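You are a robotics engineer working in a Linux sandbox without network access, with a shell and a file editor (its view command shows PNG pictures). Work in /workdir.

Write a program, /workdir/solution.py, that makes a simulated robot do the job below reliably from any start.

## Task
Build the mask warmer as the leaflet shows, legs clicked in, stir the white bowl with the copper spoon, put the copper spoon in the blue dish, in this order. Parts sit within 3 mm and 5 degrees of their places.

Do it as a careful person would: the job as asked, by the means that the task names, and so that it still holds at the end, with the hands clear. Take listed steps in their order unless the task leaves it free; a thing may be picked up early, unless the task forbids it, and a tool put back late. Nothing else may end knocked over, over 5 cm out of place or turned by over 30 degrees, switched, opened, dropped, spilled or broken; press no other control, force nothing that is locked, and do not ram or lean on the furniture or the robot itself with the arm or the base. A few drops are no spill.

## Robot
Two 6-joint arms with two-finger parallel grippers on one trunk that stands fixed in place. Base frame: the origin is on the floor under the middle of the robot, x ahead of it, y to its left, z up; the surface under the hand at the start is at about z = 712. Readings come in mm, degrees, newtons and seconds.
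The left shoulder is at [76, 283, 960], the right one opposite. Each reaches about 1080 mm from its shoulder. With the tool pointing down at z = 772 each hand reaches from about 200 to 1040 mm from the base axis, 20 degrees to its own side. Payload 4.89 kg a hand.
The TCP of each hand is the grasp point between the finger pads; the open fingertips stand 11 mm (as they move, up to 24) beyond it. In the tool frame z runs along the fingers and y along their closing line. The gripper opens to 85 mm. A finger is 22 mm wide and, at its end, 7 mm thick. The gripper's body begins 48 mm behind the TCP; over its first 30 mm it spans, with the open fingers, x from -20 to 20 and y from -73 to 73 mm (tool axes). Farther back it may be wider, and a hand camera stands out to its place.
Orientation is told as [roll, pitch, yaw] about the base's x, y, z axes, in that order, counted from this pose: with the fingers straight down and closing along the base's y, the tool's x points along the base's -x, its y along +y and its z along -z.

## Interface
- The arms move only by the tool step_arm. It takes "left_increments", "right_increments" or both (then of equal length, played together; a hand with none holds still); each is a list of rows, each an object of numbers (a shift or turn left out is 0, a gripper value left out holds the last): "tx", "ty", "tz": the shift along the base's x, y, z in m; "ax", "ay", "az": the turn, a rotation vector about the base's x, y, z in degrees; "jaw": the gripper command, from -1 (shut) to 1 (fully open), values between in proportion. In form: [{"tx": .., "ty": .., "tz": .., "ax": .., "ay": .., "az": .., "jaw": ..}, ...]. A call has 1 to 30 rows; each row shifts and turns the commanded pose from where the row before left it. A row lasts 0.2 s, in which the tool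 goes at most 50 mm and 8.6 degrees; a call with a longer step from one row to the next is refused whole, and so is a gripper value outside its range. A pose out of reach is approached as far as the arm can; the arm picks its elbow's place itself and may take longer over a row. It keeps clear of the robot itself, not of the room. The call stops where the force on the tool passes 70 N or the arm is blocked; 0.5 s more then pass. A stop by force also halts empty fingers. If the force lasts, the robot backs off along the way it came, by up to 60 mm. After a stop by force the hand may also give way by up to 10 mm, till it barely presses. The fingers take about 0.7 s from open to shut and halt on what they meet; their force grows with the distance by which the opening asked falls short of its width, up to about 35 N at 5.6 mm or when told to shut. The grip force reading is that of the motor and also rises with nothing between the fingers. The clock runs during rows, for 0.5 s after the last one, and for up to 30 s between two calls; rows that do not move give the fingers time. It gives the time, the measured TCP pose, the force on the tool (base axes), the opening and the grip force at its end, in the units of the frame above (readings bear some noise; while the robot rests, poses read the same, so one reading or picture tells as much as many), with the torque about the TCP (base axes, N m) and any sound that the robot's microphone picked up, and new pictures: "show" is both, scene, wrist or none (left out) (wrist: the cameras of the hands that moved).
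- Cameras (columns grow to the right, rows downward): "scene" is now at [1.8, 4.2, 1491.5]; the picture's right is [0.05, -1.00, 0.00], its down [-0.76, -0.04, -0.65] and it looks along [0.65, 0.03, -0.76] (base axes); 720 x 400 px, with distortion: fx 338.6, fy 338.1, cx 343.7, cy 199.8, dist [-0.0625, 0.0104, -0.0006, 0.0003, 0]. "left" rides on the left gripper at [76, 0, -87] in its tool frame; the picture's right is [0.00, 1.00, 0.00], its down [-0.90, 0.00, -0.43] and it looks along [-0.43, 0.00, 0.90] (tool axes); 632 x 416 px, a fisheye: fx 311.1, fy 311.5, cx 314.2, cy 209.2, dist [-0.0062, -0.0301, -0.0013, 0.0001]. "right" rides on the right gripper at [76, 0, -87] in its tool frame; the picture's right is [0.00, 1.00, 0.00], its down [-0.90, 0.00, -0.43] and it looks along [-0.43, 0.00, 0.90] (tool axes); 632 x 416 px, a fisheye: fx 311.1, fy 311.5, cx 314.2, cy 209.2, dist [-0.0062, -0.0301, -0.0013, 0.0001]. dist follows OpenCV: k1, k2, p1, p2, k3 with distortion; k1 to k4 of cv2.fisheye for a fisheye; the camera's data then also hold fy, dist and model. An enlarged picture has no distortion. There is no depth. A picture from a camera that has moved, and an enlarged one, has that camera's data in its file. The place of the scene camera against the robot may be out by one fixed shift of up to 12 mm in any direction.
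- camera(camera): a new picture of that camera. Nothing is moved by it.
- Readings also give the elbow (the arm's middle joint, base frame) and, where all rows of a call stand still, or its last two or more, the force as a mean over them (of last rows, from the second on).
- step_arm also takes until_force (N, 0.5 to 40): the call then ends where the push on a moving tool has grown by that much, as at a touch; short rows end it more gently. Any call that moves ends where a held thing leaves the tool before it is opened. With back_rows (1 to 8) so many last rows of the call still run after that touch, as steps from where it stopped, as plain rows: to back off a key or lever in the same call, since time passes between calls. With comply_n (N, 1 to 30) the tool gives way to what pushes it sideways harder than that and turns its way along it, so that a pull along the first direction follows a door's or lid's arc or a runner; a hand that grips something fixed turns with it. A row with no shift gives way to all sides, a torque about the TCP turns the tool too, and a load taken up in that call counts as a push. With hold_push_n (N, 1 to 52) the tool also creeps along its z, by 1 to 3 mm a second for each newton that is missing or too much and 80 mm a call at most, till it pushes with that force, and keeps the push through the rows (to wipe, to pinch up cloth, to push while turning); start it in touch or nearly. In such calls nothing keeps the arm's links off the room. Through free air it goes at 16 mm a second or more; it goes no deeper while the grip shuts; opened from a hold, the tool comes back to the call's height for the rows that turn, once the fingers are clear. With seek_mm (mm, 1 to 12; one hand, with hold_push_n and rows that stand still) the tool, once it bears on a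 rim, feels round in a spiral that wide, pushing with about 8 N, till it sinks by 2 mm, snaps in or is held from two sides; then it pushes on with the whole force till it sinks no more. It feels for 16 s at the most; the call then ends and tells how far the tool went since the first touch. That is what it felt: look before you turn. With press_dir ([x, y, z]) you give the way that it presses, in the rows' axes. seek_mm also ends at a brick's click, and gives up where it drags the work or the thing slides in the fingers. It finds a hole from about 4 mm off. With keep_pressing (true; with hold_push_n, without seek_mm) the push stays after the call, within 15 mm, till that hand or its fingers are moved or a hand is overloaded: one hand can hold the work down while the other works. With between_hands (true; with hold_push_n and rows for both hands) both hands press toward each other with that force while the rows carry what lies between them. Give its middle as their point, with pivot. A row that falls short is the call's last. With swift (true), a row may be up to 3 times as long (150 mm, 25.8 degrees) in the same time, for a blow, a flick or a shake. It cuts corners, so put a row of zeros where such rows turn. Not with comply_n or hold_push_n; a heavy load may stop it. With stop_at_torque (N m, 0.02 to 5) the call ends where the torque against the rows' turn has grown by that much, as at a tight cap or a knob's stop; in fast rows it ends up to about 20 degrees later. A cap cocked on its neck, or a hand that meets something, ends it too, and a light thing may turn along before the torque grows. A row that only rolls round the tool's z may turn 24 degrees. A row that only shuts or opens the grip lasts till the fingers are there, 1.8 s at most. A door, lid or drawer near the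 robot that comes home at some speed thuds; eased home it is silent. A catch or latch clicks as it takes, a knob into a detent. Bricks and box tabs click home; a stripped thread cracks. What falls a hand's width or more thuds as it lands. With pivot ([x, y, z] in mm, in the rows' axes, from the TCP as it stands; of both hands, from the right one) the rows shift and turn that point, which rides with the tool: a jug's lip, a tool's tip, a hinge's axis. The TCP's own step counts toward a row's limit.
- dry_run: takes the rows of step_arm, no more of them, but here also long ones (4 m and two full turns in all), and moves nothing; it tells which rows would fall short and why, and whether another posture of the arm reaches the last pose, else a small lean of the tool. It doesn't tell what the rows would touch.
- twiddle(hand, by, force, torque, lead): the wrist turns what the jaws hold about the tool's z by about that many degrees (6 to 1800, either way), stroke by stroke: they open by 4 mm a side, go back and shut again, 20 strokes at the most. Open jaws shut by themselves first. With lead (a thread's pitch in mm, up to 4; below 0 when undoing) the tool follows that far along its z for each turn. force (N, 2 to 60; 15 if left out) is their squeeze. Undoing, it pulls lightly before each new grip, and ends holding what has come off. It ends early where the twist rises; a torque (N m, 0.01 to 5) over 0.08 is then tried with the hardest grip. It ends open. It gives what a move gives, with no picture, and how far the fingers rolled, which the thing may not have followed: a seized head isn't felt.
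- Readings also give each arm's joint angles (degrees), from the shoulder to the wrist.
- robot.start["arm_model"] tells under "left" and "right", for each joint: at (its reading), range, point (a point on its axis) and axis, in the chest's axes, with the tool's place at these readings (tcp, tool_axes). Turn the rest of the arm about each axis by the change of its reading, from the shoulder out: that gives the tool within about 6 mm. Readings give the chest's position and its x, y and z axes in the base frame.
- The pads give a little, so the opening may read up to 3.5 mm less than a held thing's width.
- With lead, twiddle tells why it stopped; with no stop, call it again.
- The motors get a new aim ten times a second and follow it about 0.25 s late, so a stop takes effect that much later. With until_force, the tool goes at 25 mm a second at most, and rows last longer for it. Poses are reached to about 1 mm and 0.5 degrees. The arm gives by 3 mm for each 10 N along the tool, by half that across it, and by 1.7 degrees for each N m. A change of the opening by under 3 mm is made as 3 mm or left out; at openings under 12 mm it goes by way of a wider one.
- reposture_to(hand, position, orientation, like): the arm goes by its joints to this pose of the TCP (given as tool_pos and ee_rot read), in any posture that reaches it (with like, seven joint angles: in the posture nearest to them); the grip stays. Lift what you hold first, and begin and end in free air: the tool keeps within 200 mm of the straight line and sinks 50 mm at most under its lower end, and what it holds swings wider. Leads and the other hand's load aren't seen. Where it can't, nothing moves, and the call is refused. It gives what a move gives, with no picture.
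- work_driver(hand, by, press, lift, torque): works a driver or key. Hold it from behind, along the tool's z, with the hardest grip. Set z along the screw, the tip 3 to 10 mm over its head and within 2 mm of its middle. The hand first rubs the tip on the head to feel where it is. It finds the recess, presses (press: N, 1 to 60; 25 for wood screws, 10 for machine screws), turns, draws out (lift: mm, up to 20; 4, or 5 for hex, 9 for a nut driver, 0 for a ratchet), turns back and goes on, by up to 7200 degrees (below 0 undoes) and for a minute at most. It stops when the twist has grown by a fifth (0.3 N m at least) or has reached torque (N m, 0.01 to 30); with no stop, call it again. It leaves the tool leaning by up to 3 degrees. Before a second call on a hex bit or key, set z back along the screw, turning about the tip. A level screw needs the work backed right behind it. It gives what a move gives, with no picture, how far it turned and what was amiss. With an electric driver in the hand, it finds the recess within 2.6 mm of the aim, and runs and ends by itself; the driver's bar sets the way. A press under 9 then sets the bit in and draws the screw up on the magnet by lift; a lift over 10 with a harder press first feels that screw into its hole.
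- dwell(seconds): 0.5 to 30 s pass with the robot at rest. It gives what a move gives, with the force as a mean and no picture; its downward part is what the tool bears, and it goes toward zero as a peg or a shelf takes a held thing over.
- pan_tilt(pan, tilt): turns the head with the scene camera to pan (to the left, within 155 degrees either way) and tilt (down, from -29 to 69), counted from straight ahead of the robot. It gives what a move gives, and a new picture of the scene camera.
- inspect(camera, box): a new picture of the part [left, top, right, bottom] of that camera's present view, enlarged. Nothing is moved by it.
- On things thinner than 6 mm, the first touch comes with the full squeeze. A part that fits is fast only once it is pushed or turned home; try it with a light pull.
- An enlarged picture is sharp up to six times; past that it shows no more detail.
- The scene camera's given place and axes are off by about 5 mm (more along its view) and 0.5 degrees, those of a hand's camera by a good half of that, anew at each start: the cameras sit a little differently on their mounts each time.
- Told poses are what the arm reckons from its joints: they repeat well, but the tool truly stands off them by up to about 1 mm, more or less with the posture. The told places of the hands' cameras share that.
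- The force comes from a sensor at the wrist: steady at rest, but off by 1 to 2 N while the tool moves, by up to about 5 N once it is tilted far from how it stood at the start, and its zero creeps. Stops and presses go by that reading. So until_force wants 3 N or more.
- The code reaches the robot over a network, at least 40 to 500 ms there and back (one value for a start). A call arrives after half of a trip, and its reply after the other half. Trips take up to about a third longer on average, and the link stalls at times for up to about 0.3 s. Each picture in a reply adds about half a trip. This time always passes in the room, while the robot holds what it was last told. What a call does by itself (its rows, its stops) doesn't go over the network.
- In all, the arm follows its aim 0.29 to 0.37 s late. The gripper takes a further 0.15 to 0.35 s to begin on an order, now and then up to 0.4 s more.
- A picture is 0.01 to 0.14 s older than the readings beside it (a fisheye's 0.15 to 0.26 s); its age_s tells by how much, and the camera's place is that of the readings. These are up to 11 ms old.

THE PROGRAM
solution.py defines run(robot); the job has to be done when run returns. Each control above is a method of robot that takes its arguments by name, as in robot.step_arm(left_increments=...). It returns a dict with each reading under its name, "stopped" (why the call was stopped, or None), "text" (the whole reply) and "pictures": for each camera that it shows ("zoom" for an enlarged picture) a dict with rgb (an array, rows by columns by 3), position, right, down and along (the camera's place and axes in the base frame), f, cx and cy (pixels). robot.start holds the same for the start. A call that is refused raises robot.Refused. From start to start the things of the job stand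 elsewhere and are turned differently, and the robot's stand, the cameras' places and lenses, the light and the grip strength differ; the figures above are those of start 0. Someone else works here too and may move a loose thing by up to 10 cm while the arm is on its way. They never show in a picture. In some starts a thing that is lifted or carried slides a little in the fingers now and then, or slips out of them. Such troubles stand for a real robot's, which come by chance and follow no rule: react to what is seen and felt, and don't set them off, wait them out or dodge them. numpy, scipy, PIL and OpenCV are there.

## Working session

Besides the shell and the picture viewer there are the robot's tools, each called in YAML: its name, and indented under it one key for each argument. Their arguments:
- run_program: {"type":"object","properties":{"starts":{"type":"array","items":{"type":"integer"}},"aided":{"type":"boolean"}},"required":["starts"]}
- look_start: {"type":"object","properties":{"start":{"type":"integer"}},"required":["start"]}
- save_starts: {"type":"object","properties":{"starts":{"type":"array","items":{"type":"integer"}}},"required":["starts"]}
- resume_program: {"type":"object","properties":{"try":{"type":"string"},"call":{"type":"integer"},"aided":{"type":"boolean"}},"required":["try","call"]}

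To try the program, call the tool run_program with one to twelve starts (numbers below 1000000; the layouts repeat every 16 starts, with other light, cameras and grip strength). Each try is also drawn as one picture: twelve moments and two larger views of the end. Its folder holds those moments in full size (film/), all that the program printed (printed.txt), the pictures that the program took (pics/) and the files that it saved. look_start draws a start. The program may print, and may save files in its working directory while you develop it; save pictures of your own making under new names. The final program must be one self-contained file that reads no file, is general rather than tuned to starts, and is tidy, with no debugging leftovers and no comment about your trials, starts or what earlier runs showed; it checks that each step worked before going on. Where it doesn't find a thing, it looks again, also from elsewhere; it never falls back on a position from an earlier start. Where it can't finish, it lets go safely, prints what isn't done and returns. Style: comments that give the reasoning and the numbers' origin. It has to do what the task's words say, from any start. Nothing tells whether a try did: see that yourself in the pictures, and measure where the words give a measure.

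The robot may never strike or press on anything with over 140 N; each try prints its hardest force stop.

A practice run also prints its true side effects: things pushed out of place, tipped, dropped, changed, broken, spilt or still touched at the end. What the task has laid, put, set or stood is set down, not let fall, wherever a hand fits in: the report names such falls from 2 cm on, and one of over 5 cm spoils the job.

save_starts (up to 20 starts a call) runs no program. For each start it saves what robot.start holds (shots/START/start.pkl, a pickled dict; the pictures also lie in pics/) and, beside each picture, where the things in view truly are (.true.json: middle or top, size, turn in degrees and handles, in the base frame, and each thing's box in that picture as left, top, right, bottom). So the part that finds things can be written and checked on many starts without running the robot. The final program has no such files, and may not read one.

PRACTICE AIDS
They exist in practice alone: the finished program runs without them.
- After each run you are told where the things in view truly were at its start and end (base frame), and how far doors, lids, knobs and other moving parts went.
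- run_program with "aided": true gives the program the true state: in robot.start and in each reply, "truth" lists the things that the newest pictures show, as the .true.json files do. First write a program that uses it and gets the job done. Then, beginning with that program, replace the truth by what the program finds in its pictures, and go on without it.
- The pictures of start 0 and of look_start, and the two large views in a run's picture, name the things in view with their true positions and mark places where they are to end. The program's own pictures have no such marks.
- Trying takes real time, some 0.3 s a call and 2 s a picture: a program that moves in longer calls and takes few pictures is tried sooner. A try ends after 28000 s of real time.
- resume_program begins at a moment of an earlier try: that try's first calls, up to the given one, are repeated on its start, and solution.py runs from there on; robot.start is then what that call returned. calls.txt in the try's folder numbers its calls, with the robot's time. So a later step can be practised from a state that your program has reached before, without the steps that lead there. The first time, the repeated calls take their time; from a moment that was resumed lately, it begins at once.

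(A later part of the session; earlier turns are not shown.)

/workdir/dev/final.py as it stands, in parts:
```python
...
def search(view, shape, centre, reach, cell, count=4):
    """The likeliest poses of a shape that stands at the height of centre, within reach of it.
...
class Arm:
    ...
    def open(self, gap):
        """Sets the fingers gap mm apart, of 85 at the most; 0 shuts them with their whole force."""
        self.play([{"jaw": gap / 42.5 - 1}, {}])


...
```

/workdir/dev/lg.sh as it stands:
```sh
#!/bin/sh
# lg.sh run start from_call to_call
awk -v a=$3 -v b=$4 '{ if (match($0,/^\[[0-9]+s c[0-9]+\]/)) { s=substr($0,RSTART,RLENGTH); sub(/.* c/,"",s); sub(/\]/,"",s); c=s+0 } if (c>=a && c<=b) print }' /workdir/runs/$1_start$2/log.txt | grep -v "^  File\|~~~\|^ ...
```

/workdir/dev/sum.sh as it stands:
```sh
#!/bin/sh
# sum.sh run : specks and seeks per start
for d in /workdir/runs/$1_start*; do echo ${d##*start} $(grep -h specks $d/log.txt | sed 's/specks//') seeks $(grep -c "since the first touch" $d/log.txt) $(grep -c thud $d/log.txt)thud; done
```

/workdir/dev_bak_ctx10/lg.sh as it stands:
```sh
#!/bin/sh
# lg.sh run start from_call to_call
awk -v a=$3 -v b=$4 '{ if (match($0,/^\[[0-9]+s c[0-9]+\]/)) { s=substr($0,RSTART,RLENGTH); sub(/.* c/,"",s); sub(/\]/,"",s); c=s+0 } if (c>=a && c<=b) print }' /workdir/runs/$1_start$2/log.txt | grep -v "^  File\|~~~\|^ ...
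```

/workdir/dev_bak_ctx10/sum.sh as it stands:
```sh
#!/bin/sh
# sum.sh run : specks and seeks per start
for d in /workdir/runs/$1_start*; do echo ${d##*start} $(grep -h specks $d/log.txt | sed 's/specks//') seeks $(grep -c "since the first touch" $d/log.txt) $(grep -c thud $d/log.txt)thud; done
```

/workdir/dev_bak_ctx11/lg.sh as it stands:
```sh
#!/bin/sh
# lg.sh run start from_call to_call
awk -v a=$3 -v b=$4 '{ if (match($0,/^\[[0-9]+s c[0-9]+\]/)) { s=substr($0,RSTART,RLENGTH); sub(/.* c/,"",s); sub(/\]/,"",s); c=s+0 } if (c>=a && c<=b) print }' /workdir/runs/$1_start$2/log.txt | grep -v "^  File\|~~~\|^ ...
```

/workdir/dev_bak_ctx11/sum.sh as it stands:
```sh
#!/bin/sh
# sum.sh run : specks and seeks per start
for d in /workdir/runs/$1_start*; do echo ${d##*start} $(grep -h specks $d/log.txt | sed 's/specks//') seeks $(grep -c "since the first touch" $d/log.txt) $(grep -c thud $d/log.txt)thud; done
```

run_program:
  starts: [161,162,163,164,165,166,167,168,169,170,171,172]

```text
start 161: the program ran to its end; ended at 859 s after 327 calls; force stops 0; side effects: none; picture: runs/062_start161/film.png
truly, at the start (base frame, mm): red candle cup middle [525.0, 36.0, 727.0], turned 102.0 degrees; beeswax candle middle [658.0, 188.0, 732.0], turned -63.0 degrees; warming plate middle [999.0, 140.0, 721.0], turned 133.0 degrees; white bowl middle [614.0, -35.0, 744.0], turned -48.0 degrees; brass leg middle [920.0, 400.0, 765.0], turned -47.0 degrees; brass leg middle [883.0, 366.0, 765.0], turned -47.0 degrees; brass leg middle [847.0, 331.0, 765.0], turned -47.0 degrees; brass leg middle [810.0, 297.0, 765.0], turned -47.0 degrees; copper spoon middle [737.0, 166.0, 720.0], turned 45.0 degrees; blue dish top [555.0, -188.0, 715.0],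 turned -41.0 degrees; blue dish middle [555.0, -188.0, 719.0], turned -41.0 degrees; wrapped shea bar middle [482.0, -298.0, 722.0], turned -127.0 degrees; flat oil bottle middle [547.0, -354.0, 721.0], turned -55.0 degrees; honey tin middle [418.0, -241.0, 722.0], turned -135.0 degrees; warmer base middle [803.0, 31.0, 722.0], turned -135.0 degrees; leaflet middle [961.0, -188.0, 845.0], turned -140.0 degrees
truly, at the end (base frame, mm): red candle cup middle [800.0, 32.0, 734.0], turned 114.0 degrees; beeswax candle middle [800.0, 32.0, 743.0], turned -65.0 degrees; warming plate middle [800.0, 32.0, 807.0], turned 133.0 degrees; white bowl middle [800.0, 32.0, 835.0], turned -50.0 degrees; brass leg middle [727.0, 35.0, 766.0], turned -77.0 degrees; brass leg middle [803.0, 105.0, 766.0], turned -77.0 degrees; brass leg middle [797.0, -42.0, 766.0], turned -81.0 degrees; brass leg middle [874.0, 29.0, 766.0], turned -63.0 degrees; copper spoon middle [557.0, -189.0, 724.0], turned -40.0 degrees; blue dish top [555.0, -188.0, 715.0], turned -41.0 degrees; pink gift box left back ear middle [306.0, -636.0, 713.0], turned to 0.0 degrees (shut 90.0, open 0.0); pink gift box left side middle [374.0, -569.0, 713.0], turned to 0.0 degrees (shut 90.0, open 0.0)
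truly, parts that move: pink gift box left back ear turns from 90 (shut) to 0 (open) degrees: 0 at the start, 0 to 0 on the way, 0 at the end; pink gift box left side turns from 90 (shut) to 0 (open) degrees: 0 at the start, 0 to 0 on the way, 0 at the end; pink gift box inner wall turns from 90 (shut) to 0 (open) degrees: 0 at the start, 0 to 0 on the way, 0 at the end; pink gift box wall top turns from 90 (shut) to 0 (open) degrees: -0 at the start, -0 to -0 on the way, -0 at the end
cpu 127 ['[334s c136] the leg is not in the fingers as it was taken'] | The job is done.

start 162: the program ran to its end; ended at 832 s after 317 calls; force stops 0; side effects: none; picture: runs/062_start162/film.png
truly, at the start (base frame, mm): red candle cup middle [446.0, -98.0, 727.0], turned 139.0 degrees; beeswax candle middle [385.0, -167.0, 732.0], turned -36.0 degrees; warming plate middle [898.0, 80.0, 721.0], turned 164.0 degrees; white bowl middle [536.0, -250.0, 744.0], turned -60.0 degrees; brass leg middle [775.0, 164.0, 765.0], turned -61.0 degrees; brass leg middle [731.0, 141.0, 765.0], turned -61.0 degrees; brass leg middle [687.0, 117.0, 765.0], turned -61.0 degrees; brass leg middle [643.0, 93.0, 765.0], turned -61.0 degrees; copper spoon middle [533.0, 0.0, 720.0], turned 87.0 degrees; blue dish top [372.0, -305.0, 715.0], turned -40.0 degrees; leg block middle [709.0, 129.0, 722.0], turned -151.0 degrees; leaflet middle [767.0, -386.0, 845.0], turned -142.0 degrees; blue dish middle [372.0, -305.0, 719.0], turned -40.0 degrees; warmer base middle [662.0, -110.0, 722.0], turned -135.0 degrees; flat oil bottle middle [406.0, -495.0, 721.0], turned -55.0 degrees; wrapped shea bar middle [340.0, -439.0, 722.0], turned -127.0 degrees
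truly, at the end (base frame, mm): red candle cup middle [661.0, -111.0, 734.0], turned 155.0 degrees; beeswax candle middle [661.0, -111.0, 743.0], turned -19.0 degrees; warming plate middle [661.0, -111.0, 807.0], turned 136.0 degrees; white bowl middle [660.0, -112.0, 835.0], turned -44.0 degrees; brass leg middle [588.0, -113.0, 766.0], turned -75.0 degrees; brass leg middle [660.0, -38.0, 766.0], turned -80.0 degrees; brass leg middle [663.0, -185.0, 766.0], turned -75.0 degrees; brass leg middle [735.0, -110.0, 766.0], turned -75.0 degrees; copper spoon middle [371.0, -307.0, 724.0], turned -42.0 degrees; blue dish top [372.0, -305.0, 715.0], turned -40.0 degrees; second window handle middle [697.0, -758.0, 1077.0], turned to 0.0 degrees (shut 0.0, open 90.0); pink gift box left front ear middle [301.0, -641.0, 713.0], turned to -0.0 degrees (shut 90.0, open 0.0)
truly, parts that move: second window handle turns from 0 (shut) to 90 (open) degrees: 0 at the start, 0 to 0 on the way, 0 at the end; pink gift box left front ear turns from 90 (shut) to 0 (open) degrees: -0 at the start, -0 to -0 on the way, -0 at the end; pink gift box inner wall turns from 90 (shut) to 0 (open) degrees: 0 at the start, 0 to 0 on the way, 0 at the end; pink gift box right front ear turns from 90 (shut) to 0 (open) degrees: -0 at the start, -0 to -0 on the way, -0 at the end; pink gift box wall top turns from 90 (shut) to 0 (open) degrees: -0 at the start, -0 to -0 on the way, -0 at the end
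cpu 117 [] | The job is done.

start 163: the program ran to its end; ended at 687 s after 268 calls; force stops 0; side effects: none; picture: runs/062_start163/film.png
truly, at the start (base frame, mm): red candle cup middle [593.0, -43.0, 727.0], turned 33.0 degrees; beeswax candle middle [599.0, 66.0, 732.0], turned -105.0 degrees; warming plate middle [967.0, 117.0, 721.0], turned 62.0 degrees; white bowl middle [664.0, -142.0, 744.0], turned 40.0 degrees; brass leg middle [892.0, 292.0, 765.0], turned -46.0 degrees; brass leg middle [856.0, 257.0, 765.0], turned -46.0 degrees; brass leg middle [820.0, 223.0, 765.0], turned -46.0 degrees; brass leg middle [784.0, 188.0, 765.0], turned -46.0 degrees; copper spoon middle [715.0, 69.0, 720.0], turned 37.0 degrees; blue dish top [539.0, -254.0, 715.0], turned -34.0 degrees; blue dish middle [539.0, -254.0, 719.0], turned -34.0 degrees; honey tin middle [418.0, -312.0, 722.0], turned -135.0 degrees; wrapped shea bar middle [482.0, -368.0, 722.0], turned -127.0 degrees
truly, at the end (base frame, mm): red candle cup middle [803.0, -40.0, 734.0], turned 48.0 degrees; beeswax candle middle [804.0, -40.0, 743.0], turned -120.0 degrees; warming plate middle [804.0, -40.0, 807.0], turned 45.0 degrees; white bowl middle [803.0, -38.0, 835.0], turned 41.0 degrees; brass leg middle [730.0, -40.0, 766.0], turned -77.0 degrees; brass leg middle [803.0, 34.0, 766.0], turned -61.0 degrees; brass leg middle [803.0, -113.0, 766.0], turned -76.0 degrees; brass leg middle [877.0, -40.0, 766.0], turned -60.0 degrees; copper spoon middle [539.0, -257.0, 724.0], turned -35.0 degrees; blue dish top [539.0, -254.0, 715.0], turned -34.0 degrees; pink gift box left side middle [374.0, -640.0, 713.0], turned to 0.0 degrees (shut 90.0, open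 0.0); pink gift box middle [295.0, -562.0, 713.0], turned 135.0 degrees; pink gift box left back ear middle [306.0, -707.0, 713.0], turned to 0.0 degrees (shut 90.0, open 0.0); pink gift box back wall middle [228.0, -629.0, 713.0], turned to -0.0 degrees (shut 90.0, open 0.0)
truly, parts that move: pink gift box left side turns from 90 (shut) to 0 (open) degrees: 0 at the start, 0 to 0 on the way, 0 at the end; pink gift box left back ear turns from 90 (shut) to 0 (open) degrees: 0 at the start, 0 to 0 on the way, 0 at the end; pink gift box back wall turns from 90 (shut) to 0 (open) degrees: -0 at the start, -0 to -0 on the way, -0 at the end; pink gift box inner wall turns from 90 (shut) to 0 (open) degrees: 0 at the start, 0 to 0 on the way, 0 at the end; pink gift box right front ear turns from 90 (shut) to 0 (open) degrees: -0 at the start, -0 to -0 on the way, -0 at the end; pink gift box wall top turns from 90 (shut) to 0 (open) degrees: -0 at the start, -0 to -0 on the way, -0 at the end
cpu 67 [] | The job is done.

start 164: the program ran to its end; ended at 647 s after 281 calls; force stops 0; side effects: none; picture: runs/062_start164/film.png
truly, at the start (base frame, mm): red candle cup middle [501.0, -40.0, 727.0], turned -76.0 degrees; beeswax candle middle [463.0, 25.0, 732.0], turned 66.0 degrees; warming plate middle [920.0, 146.0, 721.0], turned -4.0 degrees; white bowl middle [621.0, -111.0, 744.0], turned 25.0 degrees; brass leg middle [885.0, 370.0, 765.0], turned -57.0 degrees; brass leg middle [843.0, 343.0, 765.0], turned -57.0 degrees; brass leg middle [801.0, 316.0, 765.0], turned -57.0 degrees; brass leg middle [759.0, 289.0, 765.0], turned -57.0 degrees; copper spoon middle [611.0, 160.0, 720.0], turned -120.0 degrees; blue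 dish top [490.0, -185.0, 715.0], turned -42.0 degrees; blue dish middle [490.0, -185.0, 719.0], turned -42.0 degrees; wrapped shea bar middle [411.0, -298.0, 722.0], turned -127.0 degrees; flat oil bottle middle [477.0, -354.0, 721.0], turned -55.0 degrees; honey tin middle [347.0, -241.0, 722.0], turned -135.0 degrees; pink gift box inner wall middle [331.0, -385.0, 713.0], turned to 0.0 degrees (shut 90.0, open 0.0)
truly, at the end (base frame, mm): red candle cup middle [732.0, 31.0, 734.0], turned -65.0 degrees; beeswax candle middle [732.0, 30.0, 743.0], turned 82.0 degrees; warming plate middle [732.0, 31.0, 807.0], turned -44.0 degrees; white bowl middle [732.0, 31.0, 835.0], turned 41.0 degrees; brass leg middle [659.0, 31.0, 766.0], turned -74.0 degrees; brass leg middle [732.0, 105.0, 766.0], turned -74.0 degrees; brass leg middle [733.0, -43.0, 766.0], turned -88.0 degrees; brass leg middle [806.0, 31.0, 766.0], turned -74.0 degrees; copper spoon middle [492.0, -182.0, 724.0], turned 137.0 degrees; blue dish top [490.0, -185.0, 715.0], turned -42.0 degrees; pink gift box left side middle [303.0, -569.0, 713.0], turned to 0.0 degrees (shut 90.0, open 0.0); second window handle middle [767.0, -617.0, 1077.0], turned to 0.0 degrees (shut 0.0, open 90.0); pink gift box left back ear middle [235.0, -636.0, 713.0], turned to 0.0 degrees (shut 90.0, open 0.0)
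truly, parts that move: pink gift box inner wall turns from 90 (shut) to 0 (open) degrees: 0 at the start, 0 to 0 on the way, 0 at the end; pink gift box left side turns from 90 (shut) to 0 (open) degrees: 0 at the start, 0 to 0 on the way, 0 at the end; second window handle turns from 0 (shut) to 90 (open) degrees: 0 at the start, 0 to 0 on the way, 0 at the end; pink gift box left back ear turns from 90 (shut) to 0 (open) degrees: 0 at the start, 0 to 0 on the way, 0 at the end; pink gift box wall top turns from 90 (shut) to 0 (open) degrees: -0 at the start, -0 to -0 on the way, -0 at the end
cpu 80 ['[378s c173] the plate is no longer there'] | The job is done.

start 165: the program ran to its end; ended at 777 s after 307 calls; force stops 0; side effects: none; picture: runs/062_start165/film.png
truly, at the start (base frame, mm): red candle cup middle [396.0, -48.0, 727.0], turned 104.0 degrees; beeswax candle middle [502.0, 161.0, 732.0], turned 141.0 degrees; warming plate middle [808.0, 85.0, 721.0], turned -137.0 degrees; white bowl middle [537.0, -183.0, 744.0], turned 62.0 degrees; brass leg middle [781.0, 356.0, 765.0], turned -25.0 degrees; brass leg middle [760.0, 311.0, 765.0], turned -25.0 degrees; brass leg middle [739.0, 265.0, 765.0], turned -25.0 degrees; brass leg middle [718.0, 220.0, 765.0], turned -25.0 degrees; copper spoon middle [557.0, 87.0, 720.0], turned 44.0 degrees; blue dish top [386.0, -249.0, 715.0], turned -41.0 degrees; leg block middle [749.0, 288.0, 722.0], turned -115.0 degrees; blue dish middle [386.0, -249.0, 719.0], turned -41.0 degrees; warmer base middle [626.0, -4.0, 722.0], turned -135.0 degrees; leaflet middle [857.0, -153.0, 845.0], turned -136.0 degrees; flat oil bottle middle [371.0, -389.0, 721.0], turned -55.0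 degrees; wrapped shea bar middle [305.0, -333.0, 722.0], turned -127.0 degrees
truly, at the end (base frame, mm): red candle cup middle [626.0, -5.0, 734.0], turned 122.0 degrees; beeswax candle middle [627.0, -5.0, 743.0], turned 125.0 degrees; warming plate middle [626.0, -5.0, 807.0], turned -135.0 degrees; white bowl middle [627.0, -4.0, 835.0], turned 76.0 degrees; brass leg middle [553.0, -5.0, 766.0], turned -60.0 degrees; brass leg middle [626.0, 69.0, 766.0], turned -61.0 degrees; brass leg middle [626.0, -78.0, 766.0], turned -76.0 degrees; brass leg middle [700.0, -4.0, 766.0], turned -76.0 degrees; copper spoon middle [386.0, -247.0, 724.0], turned 139.0 degrees; blue dish top [386.0, -249.0, 715.0], turned -41.0 degrees; second window handle middle [661.0, -652.0, 1077.0], turned to 0.0 degrees (shut 0.0, open 90.0); second window sash middle [522.0, -898.0, 1390.0], turned to 0.0 degrees (shut 0.0, open 80.0); pink gift box left front ear middle [266.0, -536.0, 713.0], turned to -0.0 degrees (shut 90.0, open 0.0)
truly, parts that move: second window handle turns from 0 (shut) to 90 (open) degrees: 0 at the start, 0 to 0 on the way, 0 at the end; second window sash turns from 0 (shut) to 80 (open) degrees: 0 at the start, 0 to 0 on the way, 0 at the end; pink gift box left front ear turns from 90 (shut) to 0 (open) degrees: -0 at the start, -0 to -0 on the way, -0 at the end; pink gift box inner wall turns from 90 (shut) to 0 (open) degrees: 0 at the start, 0 to 0 on the way, 0 at the end; pink gift box wall top turns from 90 (shut) to 0 (open) degrees: -0 at the start, -0 to -0 on the way, -0 at the end
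cpu 117 [] | The job is done.

start 166: the program ran to its end; ended at 718 s after 289 calls; force stops 0; side effects: none; picture: runs/062_start166/film.png
truly, at the start (base frame, mm): red candle cup middle [394.0, -53.0, 727.0], turned -57.0 degrees; beeswax candle middle [433.0, 25.0, 732.0], turned 4.0 degrees; warming plate middle [803.0, 92.0, 721.0], turned -146.0 degrees; white bowl middle [547.0, -179.0, 744.0], turned 115.0 degrees; brass leg middle [767.0, 299.0, 765.0], turned -31.0 degrees; brass leg middle [741.0, 256.0, 765.0], turned -31.0 degrees; brass leg middle [715.0, 213.0, 765.0], turned -31.0 degrees; brass leg middle [690.0, 170.0, 765.0], turned -31.0 degrees; copper spoon middle [578.0, 76.0, 720.0], turned 41.0 degrees; blue dish top [367.0, -253.0, 715.0], turned -43.0 degrees; leaflet middle [783.0, -269.0, 845.0], turned -129.0 degrees; warmer base middle [662.0, -40.0, 722.0], turned -135.0 degrees; blue dish middle [367.0, -253.0, 719.0], turned -43.0 degrees; leg block middle [728.0, 234.0, 722.0], turned -121.0 degrees
truly, at the end (base frame, mm): red candle cup middle [662.0, -39.0, 734.0], turned -42.0 degrees; beeswax candle middle [662.0, -40.0, 743.0], turned 4.0 degrees; warming plate middle [662.0, -40.0, 807.0], turned -135.0 degrees; white bowl middle [662.0, -42.0, 835.0], turned 130.0 degrees; brass leg middle [588.0, -40.0, 766.0], turned -59.0 degrees; brass leg middle [662.0, 34.0, 766.0], turned -62.0 degrees; brass leg middle [662.0, -113.0, 766.0], turned -77.0 degrees; brass leg middle [735.0, -40.0, 766.0], turned -80.0 degrees; copper spoon middle [368.0, -252.0, 724.0], turned 137.0 degrees; blue dish top [367.0, -253.0, 715.0], turned -43.0 degrees; second window handle middle [696.0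, -688.0, 1077.0], turned to 0.0 degrees (shut 0.0, open 90.0); pink gift box left front ear middle [301.0, -571.0, 713.0], turned to -0.0 degrees (shut 90.0, open 0.0); pink gift box left side middle [232.0, -640.0, 713.0], turned to 0.0 degrees (shut 90.0, open 0.0)
truly, parts that move: pink gift box left front ear turns from 90 (shut) to 0 (open) degrees: -0 at the start, -0 to -0 on the way, -0 at the end; pink gift box left side turns from 90 (shut) to 0 (open) degrees: 0 at the start, 0 to 0 on the way, 0 at the end; pink gift box inner wall turns from 90 (shut) to 0 (open) degrees: 0 at the start, 0 to 0 on the way, 0 at the end; second window handle turns from 0 (shut) to 90 (open) degrees: 0 at the start, 0 to 0 on the way, 0 at the end; pink gift box wall top turns from 90 (shut) to 0 (open) degrees: -0 at the start, -0 to -0 on the way, -0 at the end
cpu 78 ['[316s c132] the leg is not in the fingers as it was taken'] | The job is done.

start 167: the program ran to its end; ended at 794 s after 334 calls; force stops 0; side effects: none; picture: runs/062_start167/film.png
truly, at the start (base frame, mm): red candle cup middle [435.0, -35.0, 727.0], turned -125.0 degrees; beeswax candle middle [483.0, 76.0, 732.0], turned 111.0 degrees; warming plate middle [874.0, 87.0, 721.0], turned 122.0 degrees; white bowl middle [595.0, -152.0, 744.0], turned -1.0 degrees; brass leg middle [839.0, 328.0, 765.0], turned -35.0 degrees; brass leg middle [811.0, 286.0, 765.0], turned -35.0 degrees; brass leg middle [782.0, 245.0, 765.0], turned -35.0 degrees; brass leg middle [754.0, 204.0, 765.0], turned -35.0 degrees; copper spoon middle [631.0, 128.0, 720.0], turned 58.0 degrees; blue dish top [370.0, -168.0, 715.0], turned -34.0 degrees; leaflet middle [879.0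, -202.0, 845.0], turned -135.0 degrees; leg block middle [797.0, 266.0, 722.0], turned -125.0 degrees; warmer base middle [697.0, -4.0, 722.0], turned -135.0 degrees; second window handle middle [732.0, -652.0, 1077.0], turned to 0.0 degrees (shut 0.0, open 90.0); flat oil bottle middle [441.0, -389.0, 721.0], turned -55.0 degrees
truly, at the end (base frame, mm): red candle cup middle [694.0, -4.0, 734.0], turned -128.0 degrees; beeswax candle middle [695.0, -4.0, 743.0], turned 111.0 degrees; warming plate middle [694.0, -4.0, 807.0], turned 134.0 degrees; white bowl middle [693.0, -4.0, 835.0], turned 12.0 degrees; brass leg middle [621.0, -4.0, 766.0], turned -77.0 degrees; brass leg middle [695.0, 69.0, 766.0], turned -62.0 degrees; brass leg middle [695.0, -78.0, 766.0], turned -78.0 degrees; copper spoon middle [369.0, -167.0, 724.0], turned 146.0 degrees; blue dish top [370.0, -168.0, 715.0], turned -34.0 degrees; second window handle middle [732.0, -652.0, 1077.0], turned to 0.0 degrees (shut 0.0, open 90.0); pink gift box left side middle [268.0, -604.0, 713.0], turned to 0.0 degrees (shut 90.0, open 0.0); pink gift box left front ear middle [337.0, -535.0, 713.0], turned to -0.0 degrees (shut 90.0, open 0.0)
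truly, parts that move: second window handle turns from 0 (shut) to 90 (open) degrees: 0 at the start, 0 to 0 on the way, 0 at the end; pink gift box left side turns from 90 (shut) to 0 (open) degrees: 0 at the start, 0 to 0 on the way, 0 at the end; pink gift box left front ear turns from 90 (shut) to 0 (open) degrees: -0 at the start, -0 to -0 on the way, -0 at the end; pink gift box inner wall turns from 90 (shut) to 0 (open) degrees: 0 at the start, 0 to 0 on the way, 0 at the end; pink gift box wall top turns from 90 (shut) to 0 (open) degrees: -0 at the start, -0 to -0 on the way, -0 at the end; pink gift box right front ear turns from 90 (shut) to 0 (open) degrees: -0 at the start, -0 to -0 on the way, -0 at the end
cpu 110 ['[333s c143] the leg has slid down in the fingers'] | The job is done.

start 168: the program ran to its end; ended at 848 s after 315 calls; force stops 0; side effects: spilled 15 ml or g; something was spilt; picture: runs/062_start168/film.png
truly, at the start (base frame, mm): red candle cup middle [549.0, -94.0, 727.0], turned 27.0 degrees; beeswax candle middle [464.0, -51.0, 732.0], turned 40.0 degrees; warming plate middle [997.0, 149.0, 721.0], turned 74.0 degrees; white bowl middle [685.0, -172.0, 744.0], turned 158.0 degrees; brass leg middle [921.0, 298.0, 765.0], turned -38.0 degrees; brass leg middle [891.0, 258.0, 765.0], turned -38.0 degrees; brass leg middle [860.0, 219.0, 765.0], turned -38.0 degrees; brass leg middle [829.0, 179.0, 765.0], turned -38.0 degrees; copper spoon middle [627.0, 135.0, 720.0], turned 41.0 degrees; blue dish top [553.0, -272.0, 715.0], turned -52.0 degrees; blue dish middle [553.0, -272.0, 719.0], turned -52.0 degrees; wrapped shea bar middle [446.0, -333.0, 722.0], turned -127.0 degrees; honey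 tin middle [383.0, -276.0, 722.0], turned -135.0 degrees; flat oil bottle middle [512.0, -389.0, 721.0], turned -55.0 degrees; pink gift box inner wall middle [366.0, -420.0, 713.0], turned to 0.0 degrees (shut 90.0, open 0.0); leg block middle [875.0, 238.0, 722.0], turned -128.0 degrees
truly, at the end (base frame, mm): red candle cup middle [768.0, -4.0, 734.0], turned 42.0 degrees; beeswax candle middle [767.0, -3.0, 743.0], turned 62.0 degrees; warming plate middle [767.0, -5.0, 807.0], turned 45.0 degrees; white bowl middle [766.0, -5.0, 835.0], turned -174.0 degrees; brass leg middle [695.0, -4.0, 766.0], turned -76.0 degrees; brass leg middle [768.0, 69.0, 766.0], turned -61.0 degrees; brass leg middle [768.0, -78.0, 766.0], turned -77.0 degrees; brass leg middle [842.0, -4.0, 766.0], turned -64.0 degrees; copper spoon middle [554.0, -274.0, 724.0], turned -54.0 degrees; blue dish top [553.0, -272.0, 715.0], turned -52.0 degrees; pink gift box left side middle [338.0, -605.0, 713.0], turned to 0.0 degrees (shut 90.0, open 0.0); pink gift box left back ear middle [271.0, -672.0, 713.0], turned to 0.0 degrees (shut 90.0, open 0.0)
truly, parts that move: pink gift box inner wall turns from 90 (shut) to 0 (open) degrees: 0 at the start, 0 to 0 on the way, 0 at the end; pink gift box left side turns from 90 (shut) to 0 (open) degrees: 0 at the start, 0 to 0 on the way, 0 at the end; pink gift box left back ear turns from 90 (shut) to 0 (open) degrees: 0 at the start, 0 to 0 on the way, 0 at the end; pink gift box wall top turns from 90 (shut) to 0 (open) degrees: -0 at the start, -0 to -0 on the way, -0 at the end
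cpu 88 ['[531s c208] stopped in row 15 (left hand): the held thing left the tool; th'] | The job is done.

start 169: the program ran to its end; ended at 710 s after 270 calls; force stops 0; side effects: none; picture: runs/062_start169/film.png
truly, at the start (base frame, mm): red candle cup middle [364.0, -101.0, 727.0], turned 2.0 degrees; beeswax candle middle [446.0, -68.0, 732.0], turned -54.0 degrees; warming plate middle [820.0, 42.0, 721.0], turned -74.0 degrees; white bowl middle [545.0, -258.0, 744.0], turned 34.0 degrees; brass leg middle [759.0, 237.0, 765.0], turned -36.0 degrees; brass leg middle [729.0, 196.0, 765.0], turned -36.0 degrees; brass leg middle [699.0, 156.0, 765.0], turned -36.0 degrees; brass leg middle [670.0, 116.0, 765.0], turned -36.0 degrees; copper spoon middle [515.0, 52.0, 720.0], turned 64.0 degrees; blue dish top [324.0, -249.0, 715.0], turned -38.0 degrees; leaflet middle [867.0, -258.0, 845.0], turned -132.0 degrees; leg block middle [714.0, 176.0, 722.0], turned -126.0 degrees; warmer base middle [626.0, -75.0, 722.0], turned -135.0 degrees
truly, at the end (base frame, mm): red candle cup middle [626.0, -75.0, 734.0], turned 18.0 degrees; beeswax candle middle [627.0, -75.0, 743.0], turned -39.0 degrees; warming plate middle [627.0, -76.0, 807.0], turned -45.0 degrees; white bowl middle [627.0, -77.0, 835.0], turned 50.0 degrees; brass leg middle [553.0, -75.0, 766.0], turned -56.0 degrees; brass leg middle [627.0, -2.0, 766.0], turned -80.0 degrees; brass leg middle [627.0, -149.0, 766.0], turned -80.0 degrees; copper spoon middle [322.0, -249.0, 724.0], turned 142.0 degrees; blue dish top [324.0, -249.0, 715.0], turned -38.0 degrees; second window handle middle [661.0, -723.0, 1077.0], turned to 0.0 degrees (shut 0.0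, open 90.0); pink gift box left front ear middle [266.0, -606.0, 713.0], turned to -0.0 degrees (shut 90.0, open 0.0)
truly, parts that move: pink gift box left front ear turns from 90 (shut) to 0 (open) degrees: -0 at the start, -0 to -0 on the way, -0 at the end; pink gift box inner wall turns from 90 (shut) to 0 (open) degrees: 0 at the start, 0 to 0 on the way, 0 at the end; second window handle turns from 0 (shut) to 90 (open) degrees: 0 at the start, 0 to 0 on the way, 0 at the end; pink gift box wall top turns from 90 (shut) to 0 (open) degrees: -0 at the start, -0 to -0 on the way, -0 at the end
cpu 69 [] | The job is done.

start 170: the program ran to its end; ended at 726 s after 266 calls; force stops 0; side effects: none; picture: runs/062_start170/film.png
truly, at the start (base frame, mm): red candle cup middle [508.0, -147.0, 727.0], turned -2.0 degrees; beeswax candle middle [447.0, -202.0, 732.0], turned 143.0 degrees; warming plate middle [829.0, 2.0, 721.0], turned 165.0 degrees; white bowl middle [581.0, -288.0, 744.0], turned 46.0 degrees; brass leg middle [795.0, 226.0, 765.0], turned -31.0 degrees; brass leg middle [770.0, 183.0, 765.0], turned -31.0 degrees; brass leg middle [744.0, 140.0, 765.0], turned -31.0 degrees; brass leg middle [718.0, 98.0, 765.0], turned -31.0 degrees; copper spoon middle [589.0, -28.0, 720.0], turned 41.0 degrees; blue dish top [435.0, -330.0, 715.0], turned -41.0 degrees; leaflet middle [831.0, -346.0, 845.0], turned -128.0 degrees; leg block middle [757.0, 162.0, 722.0], turned -121.0 degrees; blue dish middle [435.0, -330.0, 719.0], turned -41.0 degrees; flat oil bottle middle [442.0, -530.0, 721.0], turned -55.0 degrees; wrapped shea bar middle [376.0, -474.0, 722.0], turned -127.0 degrees; warmer base middle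 [697.0, -145.0, 722.0], turned -135.0 degrees
truly, at the end (base frame, mm): red candle cup middle [697.0, -146.0, 734.0], turned 16.0 degrees; beeswax candle middle [697.0, -146.0, 743.0], turned 158.0 degrees; warming plate middle [696.0, -145.0, 807.0], turned 135.0 degrees; white bowl middle [695.0, -145.0, 835.0], turned 62.0 degrees; brass leg middle [624.0, -146.0, 766.0], turned -58.0 degrees; brass leg middle [697.0, -72.0, 766.0], turned -78.0 degrees; brass leg middle [697.0, -219.0, 766.0], turned -79.0 degrees; copper spoon middle [433.0, -329.0, 724.0], turned -43.0 degrees; blue dish top [435.0, -330.0, 715.0], turned -41.0 degrees; pink gift box left front ear middle [337.0, -677.0, 713.0], turned to -0.0 degrees (shut 90.0, open 0.0); pink gift box wall top middle [277.0, -581.0, 713.0], turned to -0.0 degrees (shut 90.0, open 0.0); pink gift box inner wall middle [296.0, -561.0, 713.0], turned to 0.0 degrees (shut 90.0, open 0.0); pink gift box front wall middle [257.0, -600.0, 713.0], turned to -0.0 degrees (shut 90.0, open 0.0); second window handle middle [732.0, -793.0, 1077.0], turned to 0.0 degrees (shut 0.0, open 90.0)
truly, parts that move: pink gift box left front ear turns from 90 (shut) to 0 (open) degrees: -0 at the start, -0 to -0 on the way, -0 at the end; pink gift box wall top turns from 90 (shut) to 0 (open) degrees: -0 at the start, -0 to -0 on the way, -0 at the end; pink gift box inner wall turns from 90 (shut) to 0 (open) degrees: 0 at the start, 0 to 0 on the way, 0 at the end; pink gift box front wall turns from 90 (shut) to 0 (open) degrees: -0 at the start, -0 to -0 on the way, -0 at the end; second window handle turns from 0 (shut) to 90 (open) degrees: 0 at the start, 0 to 0 on the way, 0 at the end
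cpu 67 [] | The job is done.

start 171: the program ran to its end; ended at 645 s after 267 calls; force stops 0; side effects: none; picture: runs/062_start171/film.png
truly, at the start (base frame, mm): red candle cup middle [701.0, 137.0, 727.0], turned 115.0 degrees; beeswax candle middle [605.0, -158.0, 732.0], turned 97.0 degrees; warming plate middle [1019.0, 161.0, 721.0], turned -64.0 degrees; white bowl middle [717.0, -220.0, 744.0], turned -47.0 degrees; brass leg middle [881.0, 272.0, 765.0], turned -52.0 degrees; brass leg middle [841.0, 242.0, 765.0], turned -52.0 degrees; brass leg middle [802.0, 211.0, 765.0], turned -52.0 degrees; brass leg middle [762.0, 181.0, 765.0], turned -52.0 degrees; copper spoon middle [572.0, -8.0, 720.0], turned -143.0 degrees; blue dish top [488.0, -209.0, 715.0], turned -43.0 degrees; blue dish middle [488.0, -209.0, 719.0], turned -43.0 degrees; warmer base middle [768.0, -4.0, 722.0], turned -135.0 degrees; flat oil bottle middle [512.0, -389.0, 721.0], turned -55.0 degrees; leaflet middle [1029.0, -187.0, 845.0], turned -137.0 degrees; wrapped shea bar middle [446.0, -333.0, 722.0], turned -127.0 degrees; leg block middle [821.0, 226.0, 722.0], turned -142.0 degrees
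truly, at the end (base frame, mm): red candle cup middle [768.0, -4.0, 734.0], turned 85.0 degrees; beeswax candle middle [768.0, -5.0, 743.0], turned 112.0 degrees; warming plate middle [767.0, -4.0, 807.0], turned -135.0 degrees; white bowl middle [768.0, -4.0, 835.0], turned -61.0 degrees; brass leg middle [694.0, -4.0, 766.0], turned -76.0 degrees; brass leg middle [768.0, 69.0, 766.0], turned -60.0 degrees; brass leg middle [768.0, -78.0, 766.0], turned -77.0 degrees; brass leg middle [841.0, -4.0, 766.0], turned -61.0 degrees; copper spoon middle [487.0, -209.0, 724.0], turned 138.0 degrees; blue dish top [488.0, -209.0, 715.0], turned -43.0 degrees; pink gift box left side middle [338.0, -605.0, 713.0], turned to 0.0 degrees (shut 90.0, open 0.0); pink gift box left back ear middle [271.0, -672.0, 713.0], turned to 0.0 degrees (shut 90.0, open 0.0)
truly, parts that move: pink gift box left side turns from 90 (shut) to 0 (open) degrees: 0 at the start, 0 to 0 on the way, 0 at the end; pink gift box left back ear turns from 90 (shut) to 0 (open) degrees: 0 at the start, 0 to 0 on the way, 0 at the end; pink gift box inner wall turns from 90 (shut) to 0 (open) degrees: 0 at the start, 0 to 0 on the way, 0 at the end; pink gift box right front ear turns from 90 (shut) to 0 (open) degrees: -0 at the start, -0 to -0 on the way, -0 at the end; pink gift box wall top turns from 90 (shut) to 0 (open) degrees: -0 at the start, -0 to -0 on the way, -0 at the end
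cpu 69 [] | The job is done.

start 172: the program ran to its end; ended at 659 s after 289 calls; force stops 0; side effects: none; picture: runs/062_start172/film.png
truly, at the start (base frame, mm): red candle cup middle [538.0, 78.0, 727.0], turned 156.0 degrees; beeswax candle middle [586.0, -28.0, 732.0], turned -114.0 degrees; warming plate middle [965.0, 187.0, 721.0], turned -45.0 degrees; white bowl middle [685.0, -110.0, 744.0], turned 173.0 degrees; brass leg middle [912.0, 399.0, 765.0], turned -27.0 degrees; brass leg middle [889.0, 355.0, 765.0], turned -27.0 degrees; brass leg middle [866.0, 310.0, 765.0], turned -27.0 degrees; brass leg middle [843.0, 266.0, 765.0], turned -27.0 degrees; copper spoon middle [668.0, 204.0, 720.0], turned -110.0 degrees; blue dish top [486.0, -115.0, 715.0], turned -47.0 degrees; blue dish middle [486.0, -115.0, 719.0], turned -47.0 degrees; wrapped shea bar middle [446.0, -262.0, 722.0], turned -127.0 degrees; honey tin middle [383.0, -206.0, 722.0], turned -135.0 degrees; flat oil bottle middle [512.0, -318.0, 721.0], turned -55.0 degrees; warmer base middle [768.0, 67.0, 722.0], turned -135.0 degrees; leg block middle [878.0, 333.0, 722.0], turned -117.0 degrees
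truly, at the end (base frame, mm): red candle cup middle [767.0, 66.0, 734.0], turned 156.0 degrees; beeswax candle middle [767.0, 66.0, 743.0], turned -98.0 degrees; warming plate middle [767.0, 66.0, 807.0], turned -135.0 degrees; white bowl middle [765.0, 67.0, 835.0], turned -172.0 degrees; brass leg middle [694.0, 66.0, 766.0], turned -44.0 degrees; brass leg middle [768.0, 140.0, 766.0], turned -64.0 degrees; brass leg middle [768.0, -7.0, 766.0], turned -66.0 degrees; copper spoon middle [485.0, -110.0, 724.0], turned 133.0 degrees; blue dish top [486.0, -115.0, 715.0], turned -47.0 degrees; pink gift box left back ear middle [271.0, -601.0, 713.0], turned to 0.0 degrees (shut 90.0, open 0.0); pink gift box left side middle [338.0, -534.0, 713.0], turned to 0.0 degrees (shut 90.0, open 0.0)
truly, parts that move: pink gift box left back ear turns from 90 (shut) to 0 (open) degrees: 0 at the start, 0 to 0 on the way, 0 at the end; pink gift box left side turns from 90 (shut) to 0 (open) degrees: 0 at the start, 0 to 0 on the way, 0 at the end; pink gift box inner wall turns from 90 (shut) to 0 (open) degrees: 0 at the start, 0 to 0 on the way, 0 at the end; pink gift box wall top turns from 90 (shut) to 0 (open) degrees: -0 at the start, -0 to -0 on the way, -0 at the end
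cpu 79 ['[241s c109] the leg has slid down in the fingers'] | The job is done.
```

```bash
cd /workdir/dev; ./sum.sh 062; ./lg.sh 062 168 196 240 260; sed -n 200,212p ../runs/062_start168/calls.txt | cut -c1-300
```

```text
161 before 0.269 [-0.6 -0.1] after 0.0 w 12.0 [-0.8 -0.1] seeks 3 0thud
162 before 0.258 [-1.1 -0.3] after 0.0 w 11.5 [-1.2 -0.4] seeks 2 0thud
163 before 0.264 [1. 1.] after 0.0 w 12.0 [1. 1.2] seeks 0 0thud
164 before 0.259 [0.1 0.5] after 0.0 w 11.7 [-0. 0.6] seeks 1 0thud
165 before 0.267 [ 1.2 -0.6] after 0.0 w 12.0 [ 1.3 -0.4] seeks 3 0thud
166 before 0.269 [ 0. -1.4] after 0.0 w 11.5 [ 0. -1.3] seeks 0 0thud
167 before 0.267 [-0.3 0.7] after 0.0 w 12.1 [-0.3 0.8] seeks 1 0thud
168 before 0.248 [-1.1 0.2] after 0.0 w 11.5 [-1.2 0.4] seeks 0 0thud
169 before 0.263 [-1.1 -0.9] after 0.0 w 12.0 [-0.8 -0.8] seeks 1 0thud
170 before 0.268 [-0.2 -0. ] after 0.005 w 11.5 [-0.1 -0. ] seeks 0 0thud
171 before 0.264 [0.1 0.9] after 0.0 w 12.0 [0.1 1. ] seeks 0 0thud
172 before 0.262 [-1. -0.6] after 0.0 w 11.6 [-1.1 -0.6] seeks 0 0thud
[504s c198] #57 spot bowl ok (685.9,-171.3,711.7 y-0.7 t0.0) d=[-0.5 0.1 0. ] r=[ 0. 0. -0.7] ag=0.95/183 col=0.12
[504s c198] pick ('bowl', '(685.9,-171.3,711.7 y0.0 t0.0)', ([-42., 757., -3.]), [[0.16, 0.16, -0.97], [-41.66, -41.66, 64.56]], 'camx', np.float64(-0.7))
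[512s c201] #58 confirm bowl ok (685.0,-171.8,711.7 y-0.0 t0.0) d=[-1. -0.5 0. ] r=[ 0. 0. -0.] ag=0.97/152 col=0.59
[518s c203] creep (False, ([-0.4, -0.5, 0. ]), [-0.6, 0.4, 0.3], '')
[518s c204] #59 pick bowl ok (685.5,-171.9,711.7 y-1.7 t0.0) d=[ 0.5 -0.1 0. ] r=[ 0. 0. -1.7] ag=0.96/131 col=0.61
[521s c205] [643.3, -213.6, 777.1] w 8.0 g 44.9 F [1.5, 1.7, 2.3] []
[524s c207] #60 check_load bowl ok (682.3,-174.7,738.3 y-0.1 t2.3) d=[-2.7 -2.6 -1.6] r=[-0.8 1.1 -0. ] ag=0.96/122 col=0.62
 in hand bowl [-2.7 -2.6 -1.6] [1.4 0.2 0.1] w 7.6 slide 2.5
[524s c207] bring [-30. 737. -0.]
[531s c208] [706.0, -109.2, 903.6] w 0.0 g 33.1 F [-0.4, 0.1, -0.1] ['stopped in row 15 (left hand): the held thing left the tool; the commanded pose is now the measured one']
[531s c208] TROUBLE stopped in row 15 (left hand): the held thing left the tool; the commanded pose is now the measured one
Trouble (set the bowl in the ring): stopped in row 15 (left hand): the held thing left the tool; the commanded pose is now the measured one
[533s c209] [705.9, -109.4, 903.4] w 0.0 g 33.2 F [-0.4, 0.0, -0.2] []
 ranked bowl 1 [(0.13, '(745.5,-16.6,711.7 y0.0 t0.0)'), (0.09, '(705.0,-90.1,711.7 y-0.0 t0.0)'), (0.08, '(687.3,-93.7,806.7 y-1.1 t0.0)')]
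 ranked bowl 1 [(0.74, '(661.5,-175.9,711.7 y-1.1 t0.0)'), (0.63, '(662.0,-176.8,710.2 y0.0 t0.4)'), (0.31, '(769.3,-233.3,806.7 y0.0 t0.0)')]
[551s c217] #61 borne_out bowl ok (662.0,-177.4,711.7 y-0.3 t0.0) d=[ 0.5 -1.5 0. ] r=[0. 0. 0.8] ag=0.71/185 col=0.96
[551s c217] #62 borne_out bowl ok (661.8,-178.5,707.7 y0.1 t0.3) d=[-0.2 -1.7 -2.5] r=[0. 0.1 0. ] ag=0.87/183 col=0.94
 ranked bowl 1 [(0.65, '(661.8,-178.5,707.7 y0.1 t0.3)'), (0.63, '(662.0,-177.4,711.7 y-0.3 t0.0)')]
[563s c221] #63 borne_out bowl ok (661.7,-176.6,711.7 y-3.5 t0.0) d=[ 0.2 -0.7 0. ] r=[ 0. 0. -2.4] ag=0.86/359 col=0.48
[563s c221] #64 borne_out bowl ok (662.4,-175.7,711.9 y-2.1 t1.1) d=[0.4 1.1 1.6] r=[ 0.9 -0.4 -2.2] ag=0.87/358 col=0.48
 ranked bowl 2 [(0.8, '(661.7,-176.6,711.7 y-3.5 t0.0)'), (0.7, '(662.4,-175.7,711.9 y-2.1 t1.1)')]
[563s c221] seek ('bowl', '(661.7,-176.6,711.7 y-3.5 t0.0)')
[563s c221] pick ('bowl', '(661.7,-176.6,711.7 y-3.5 t0.0)', ([-43., 739., -5.]), [[0.16, 0.16, -0.97], [-41.66, -41.66, 64.56]], 'camx', np.float64(-0.7))
[569s c224] #65 confirm bowl ok (661.3,-176.5,711.7 y-5.0 t0.0) d=[-0.4 0.2 0. ] r=[ 0. 0. -1.5] ag=0.79/151 col=0.61
[576s c226] creep (False, ([-0.5, -0.3, -0.1]), [-0.4, 0.2, 0.1], '')
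[576s c227] #66 pick bowl ok (661.8,-176.7,711.7 y-3.5 t0.0) d=[ 0.6 -0.2 0. ] r=[ 0. 0. -0.] ag=0.77/131 col=0.63
[578s c228] [617.0, -215.5, 776.6] w 6.1 g 43.9 F [1.9, 0.3, 2.2] []
[582s c230] #67 check_load bowl ok (658.7,-179.4,735.4 y-3.4 t4.2) d=[-2.4 -2.6 -4.3] r=[-2.5 2.2 -0.1] ag=0.84/125 col=0.67
 in hand bowl [-2.4 -2.6 -4.3] [ 3.3 -0.4 -0.1] w 6.1 slide 1.3
[582s c230] bring [-31. 740. 1.]
[592s c232] #68 confirm plate ok (768.1,-3.6,797.7 y45.2 t0.0) d=[-0.4 -0.2 0. ] r=[0. 0. 0.2] ag=0.77/186 col=1.00
[592s c233] #69 check_load bowl ok (770.5,-3.8,829.4 y14.3 t1.5) d=[ 1.7 -0.1 -2.2] r=[ 0.3 -1.6 -0.4] ag=0.82/121 col=0.76
 in hand bowl [ 1.7 -0.1 -2.2] [-1. -1.3 0. ] w 6.1 slide 3.2
[597s c234] line_up [ 0.6 0.1 19.7]
[601s c235] creep (False, ([-0.3, -0.4, -0.8]), [-0.3, 0.7, -3.1], '(768.4,-4.0,798.9 y15.3 t0.3)')
[610s c240] #70 check_seated bowl ok (767.0,-4.4,800.2 y15.2 t0.2) d=[-1.1 -0.8 -2.5] r=[ 0.2 0.1 -0. ] ag=0.79/181 col=0.72
[610s c240] #71 confirm plate ok (768.7,-3.0,797.7 y44.9 t0.0) d=[0.6 0.7 0. ] r=[ 0. 0. -0.3] ag=0.74/179 col=1.00
200 511.8 s step_arm
201 512.3 s camera
202 514.3 s step_arm
203 517.9 s step_arm
204 518.4 s camera
205 520.6 s step_arm
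206 523.7 s step_arm
207 524.2 s camera
208 531.2 s step_arm
209 532.7 s step_arm
210 534.4 s step_arm
211 536.7 s step_arm
212 540.2 s step_arm
```

View /workdir/runs/062_start168/film.png

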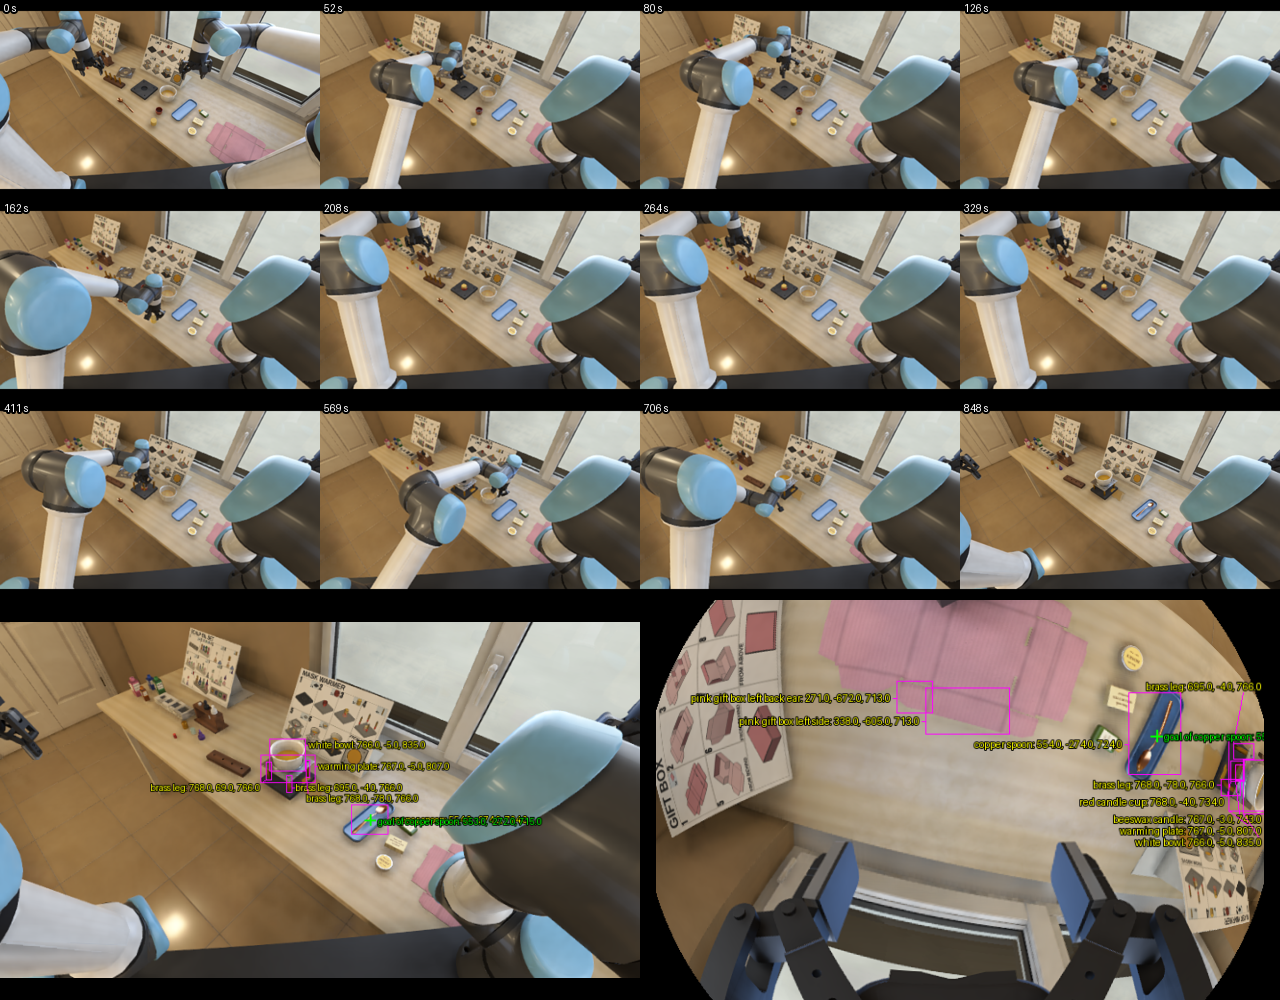

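```bash
cd /workdir; python - <<'E'
import glob,re,collections
picks=collections.Counter(); ev=collections.defaultdict(list)
for f in sorted(glob.glob('runs/0[4-6]*_start*/log.txt')):
    L=open(f).read().split('\n'); name=f.split('/')[1]; cur=None; phase=None
    if not any('survey' in l for l in L): continue
    for i,l in enumerate(L):
        m=re.search(r"\] pick \('(\w+)'",l)
        if m: cur=m[1]; phase='lift'; picks[cur]+=1
        if '] bring' in l: phase='carry'
        if 'line_up' in l: phase='place'
        if 'TROUBLE' in l and re.search('left the tool|slipped|slid|as it was taken',l):
            ev[cur,phase].append(name[:3]+'_'+name.split('start')[1]+':'+re.search('left the tool|slipped|slid|as it was taken',l)[0][:7])
print(picks)
for k,v in sorted(ev.items()): print(k,len(v),v if k[1]!='lift' or k[0] in('bowl',) else '')
E
grep -n "OIL\|BOWL" dev/p2_shapes.py
```

```text
Counter({'leg': 590, 'spoon': 193, 'cup': 155, 'bowl': 151, 'plate': 148, 'candle': 146})
('bowl', 'carry') 1 ['062_168:left th']
('bowl', 'lift') 3 ['040_44:as it w', '046_55:slid', '061_146:as it w']
('candle', 'carry') 2 ['040_44:left th', '054_91:left th']
('candle', 'lift') 1 
('cup', 'carry') 1 ['052_69:left th']
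('cup', 'lift') 1 
('leg', 'carry') 1 ['052_68:left th']
('leg', 'lift') 19 
('plate', 'carry') 5 ['040_50:left th', '046_55:left th', '056_111:left th', '057_127:left th', '059_152:left th']
('plate', 'lift') 4 
('spoon', 'carry') 10 ['047_45:slipped', '047_45:slipped', '053_83:slipped', '053_83:slipped', '054_96:slipped', '054_96:slipped', '058_134:slipped', '058_134:slipped', '061_153:slipped', '061_153:slipped']
('spoon', 'lift') 6 
110:        lip, shoulder, oil, foot = circle(61.4, 63.2), circle(52.8, 56.3), circle(48.8, OIL), circle(50.3, 2.3)
117:        return np.vstack([lip[~before(lip, foot)], shoulder[before(shoulder, circle(48, OIL))], oil, foot])
182:OIL = 23.3
183:BOWL = Bowl("bowl", [circle(61.4, 63.2), circle(48.8, OIL), circle(50.3, 0)],
185:            colour=golden, patch=disc(30, 44, OIL), least=0.55)
198:BROAD = (PLATE, BOWL)
213:            PLATE: [(PLATE, [pose()], (0, 95))], BOWL: [(BOWL, [pose()], (0, 95))],
```

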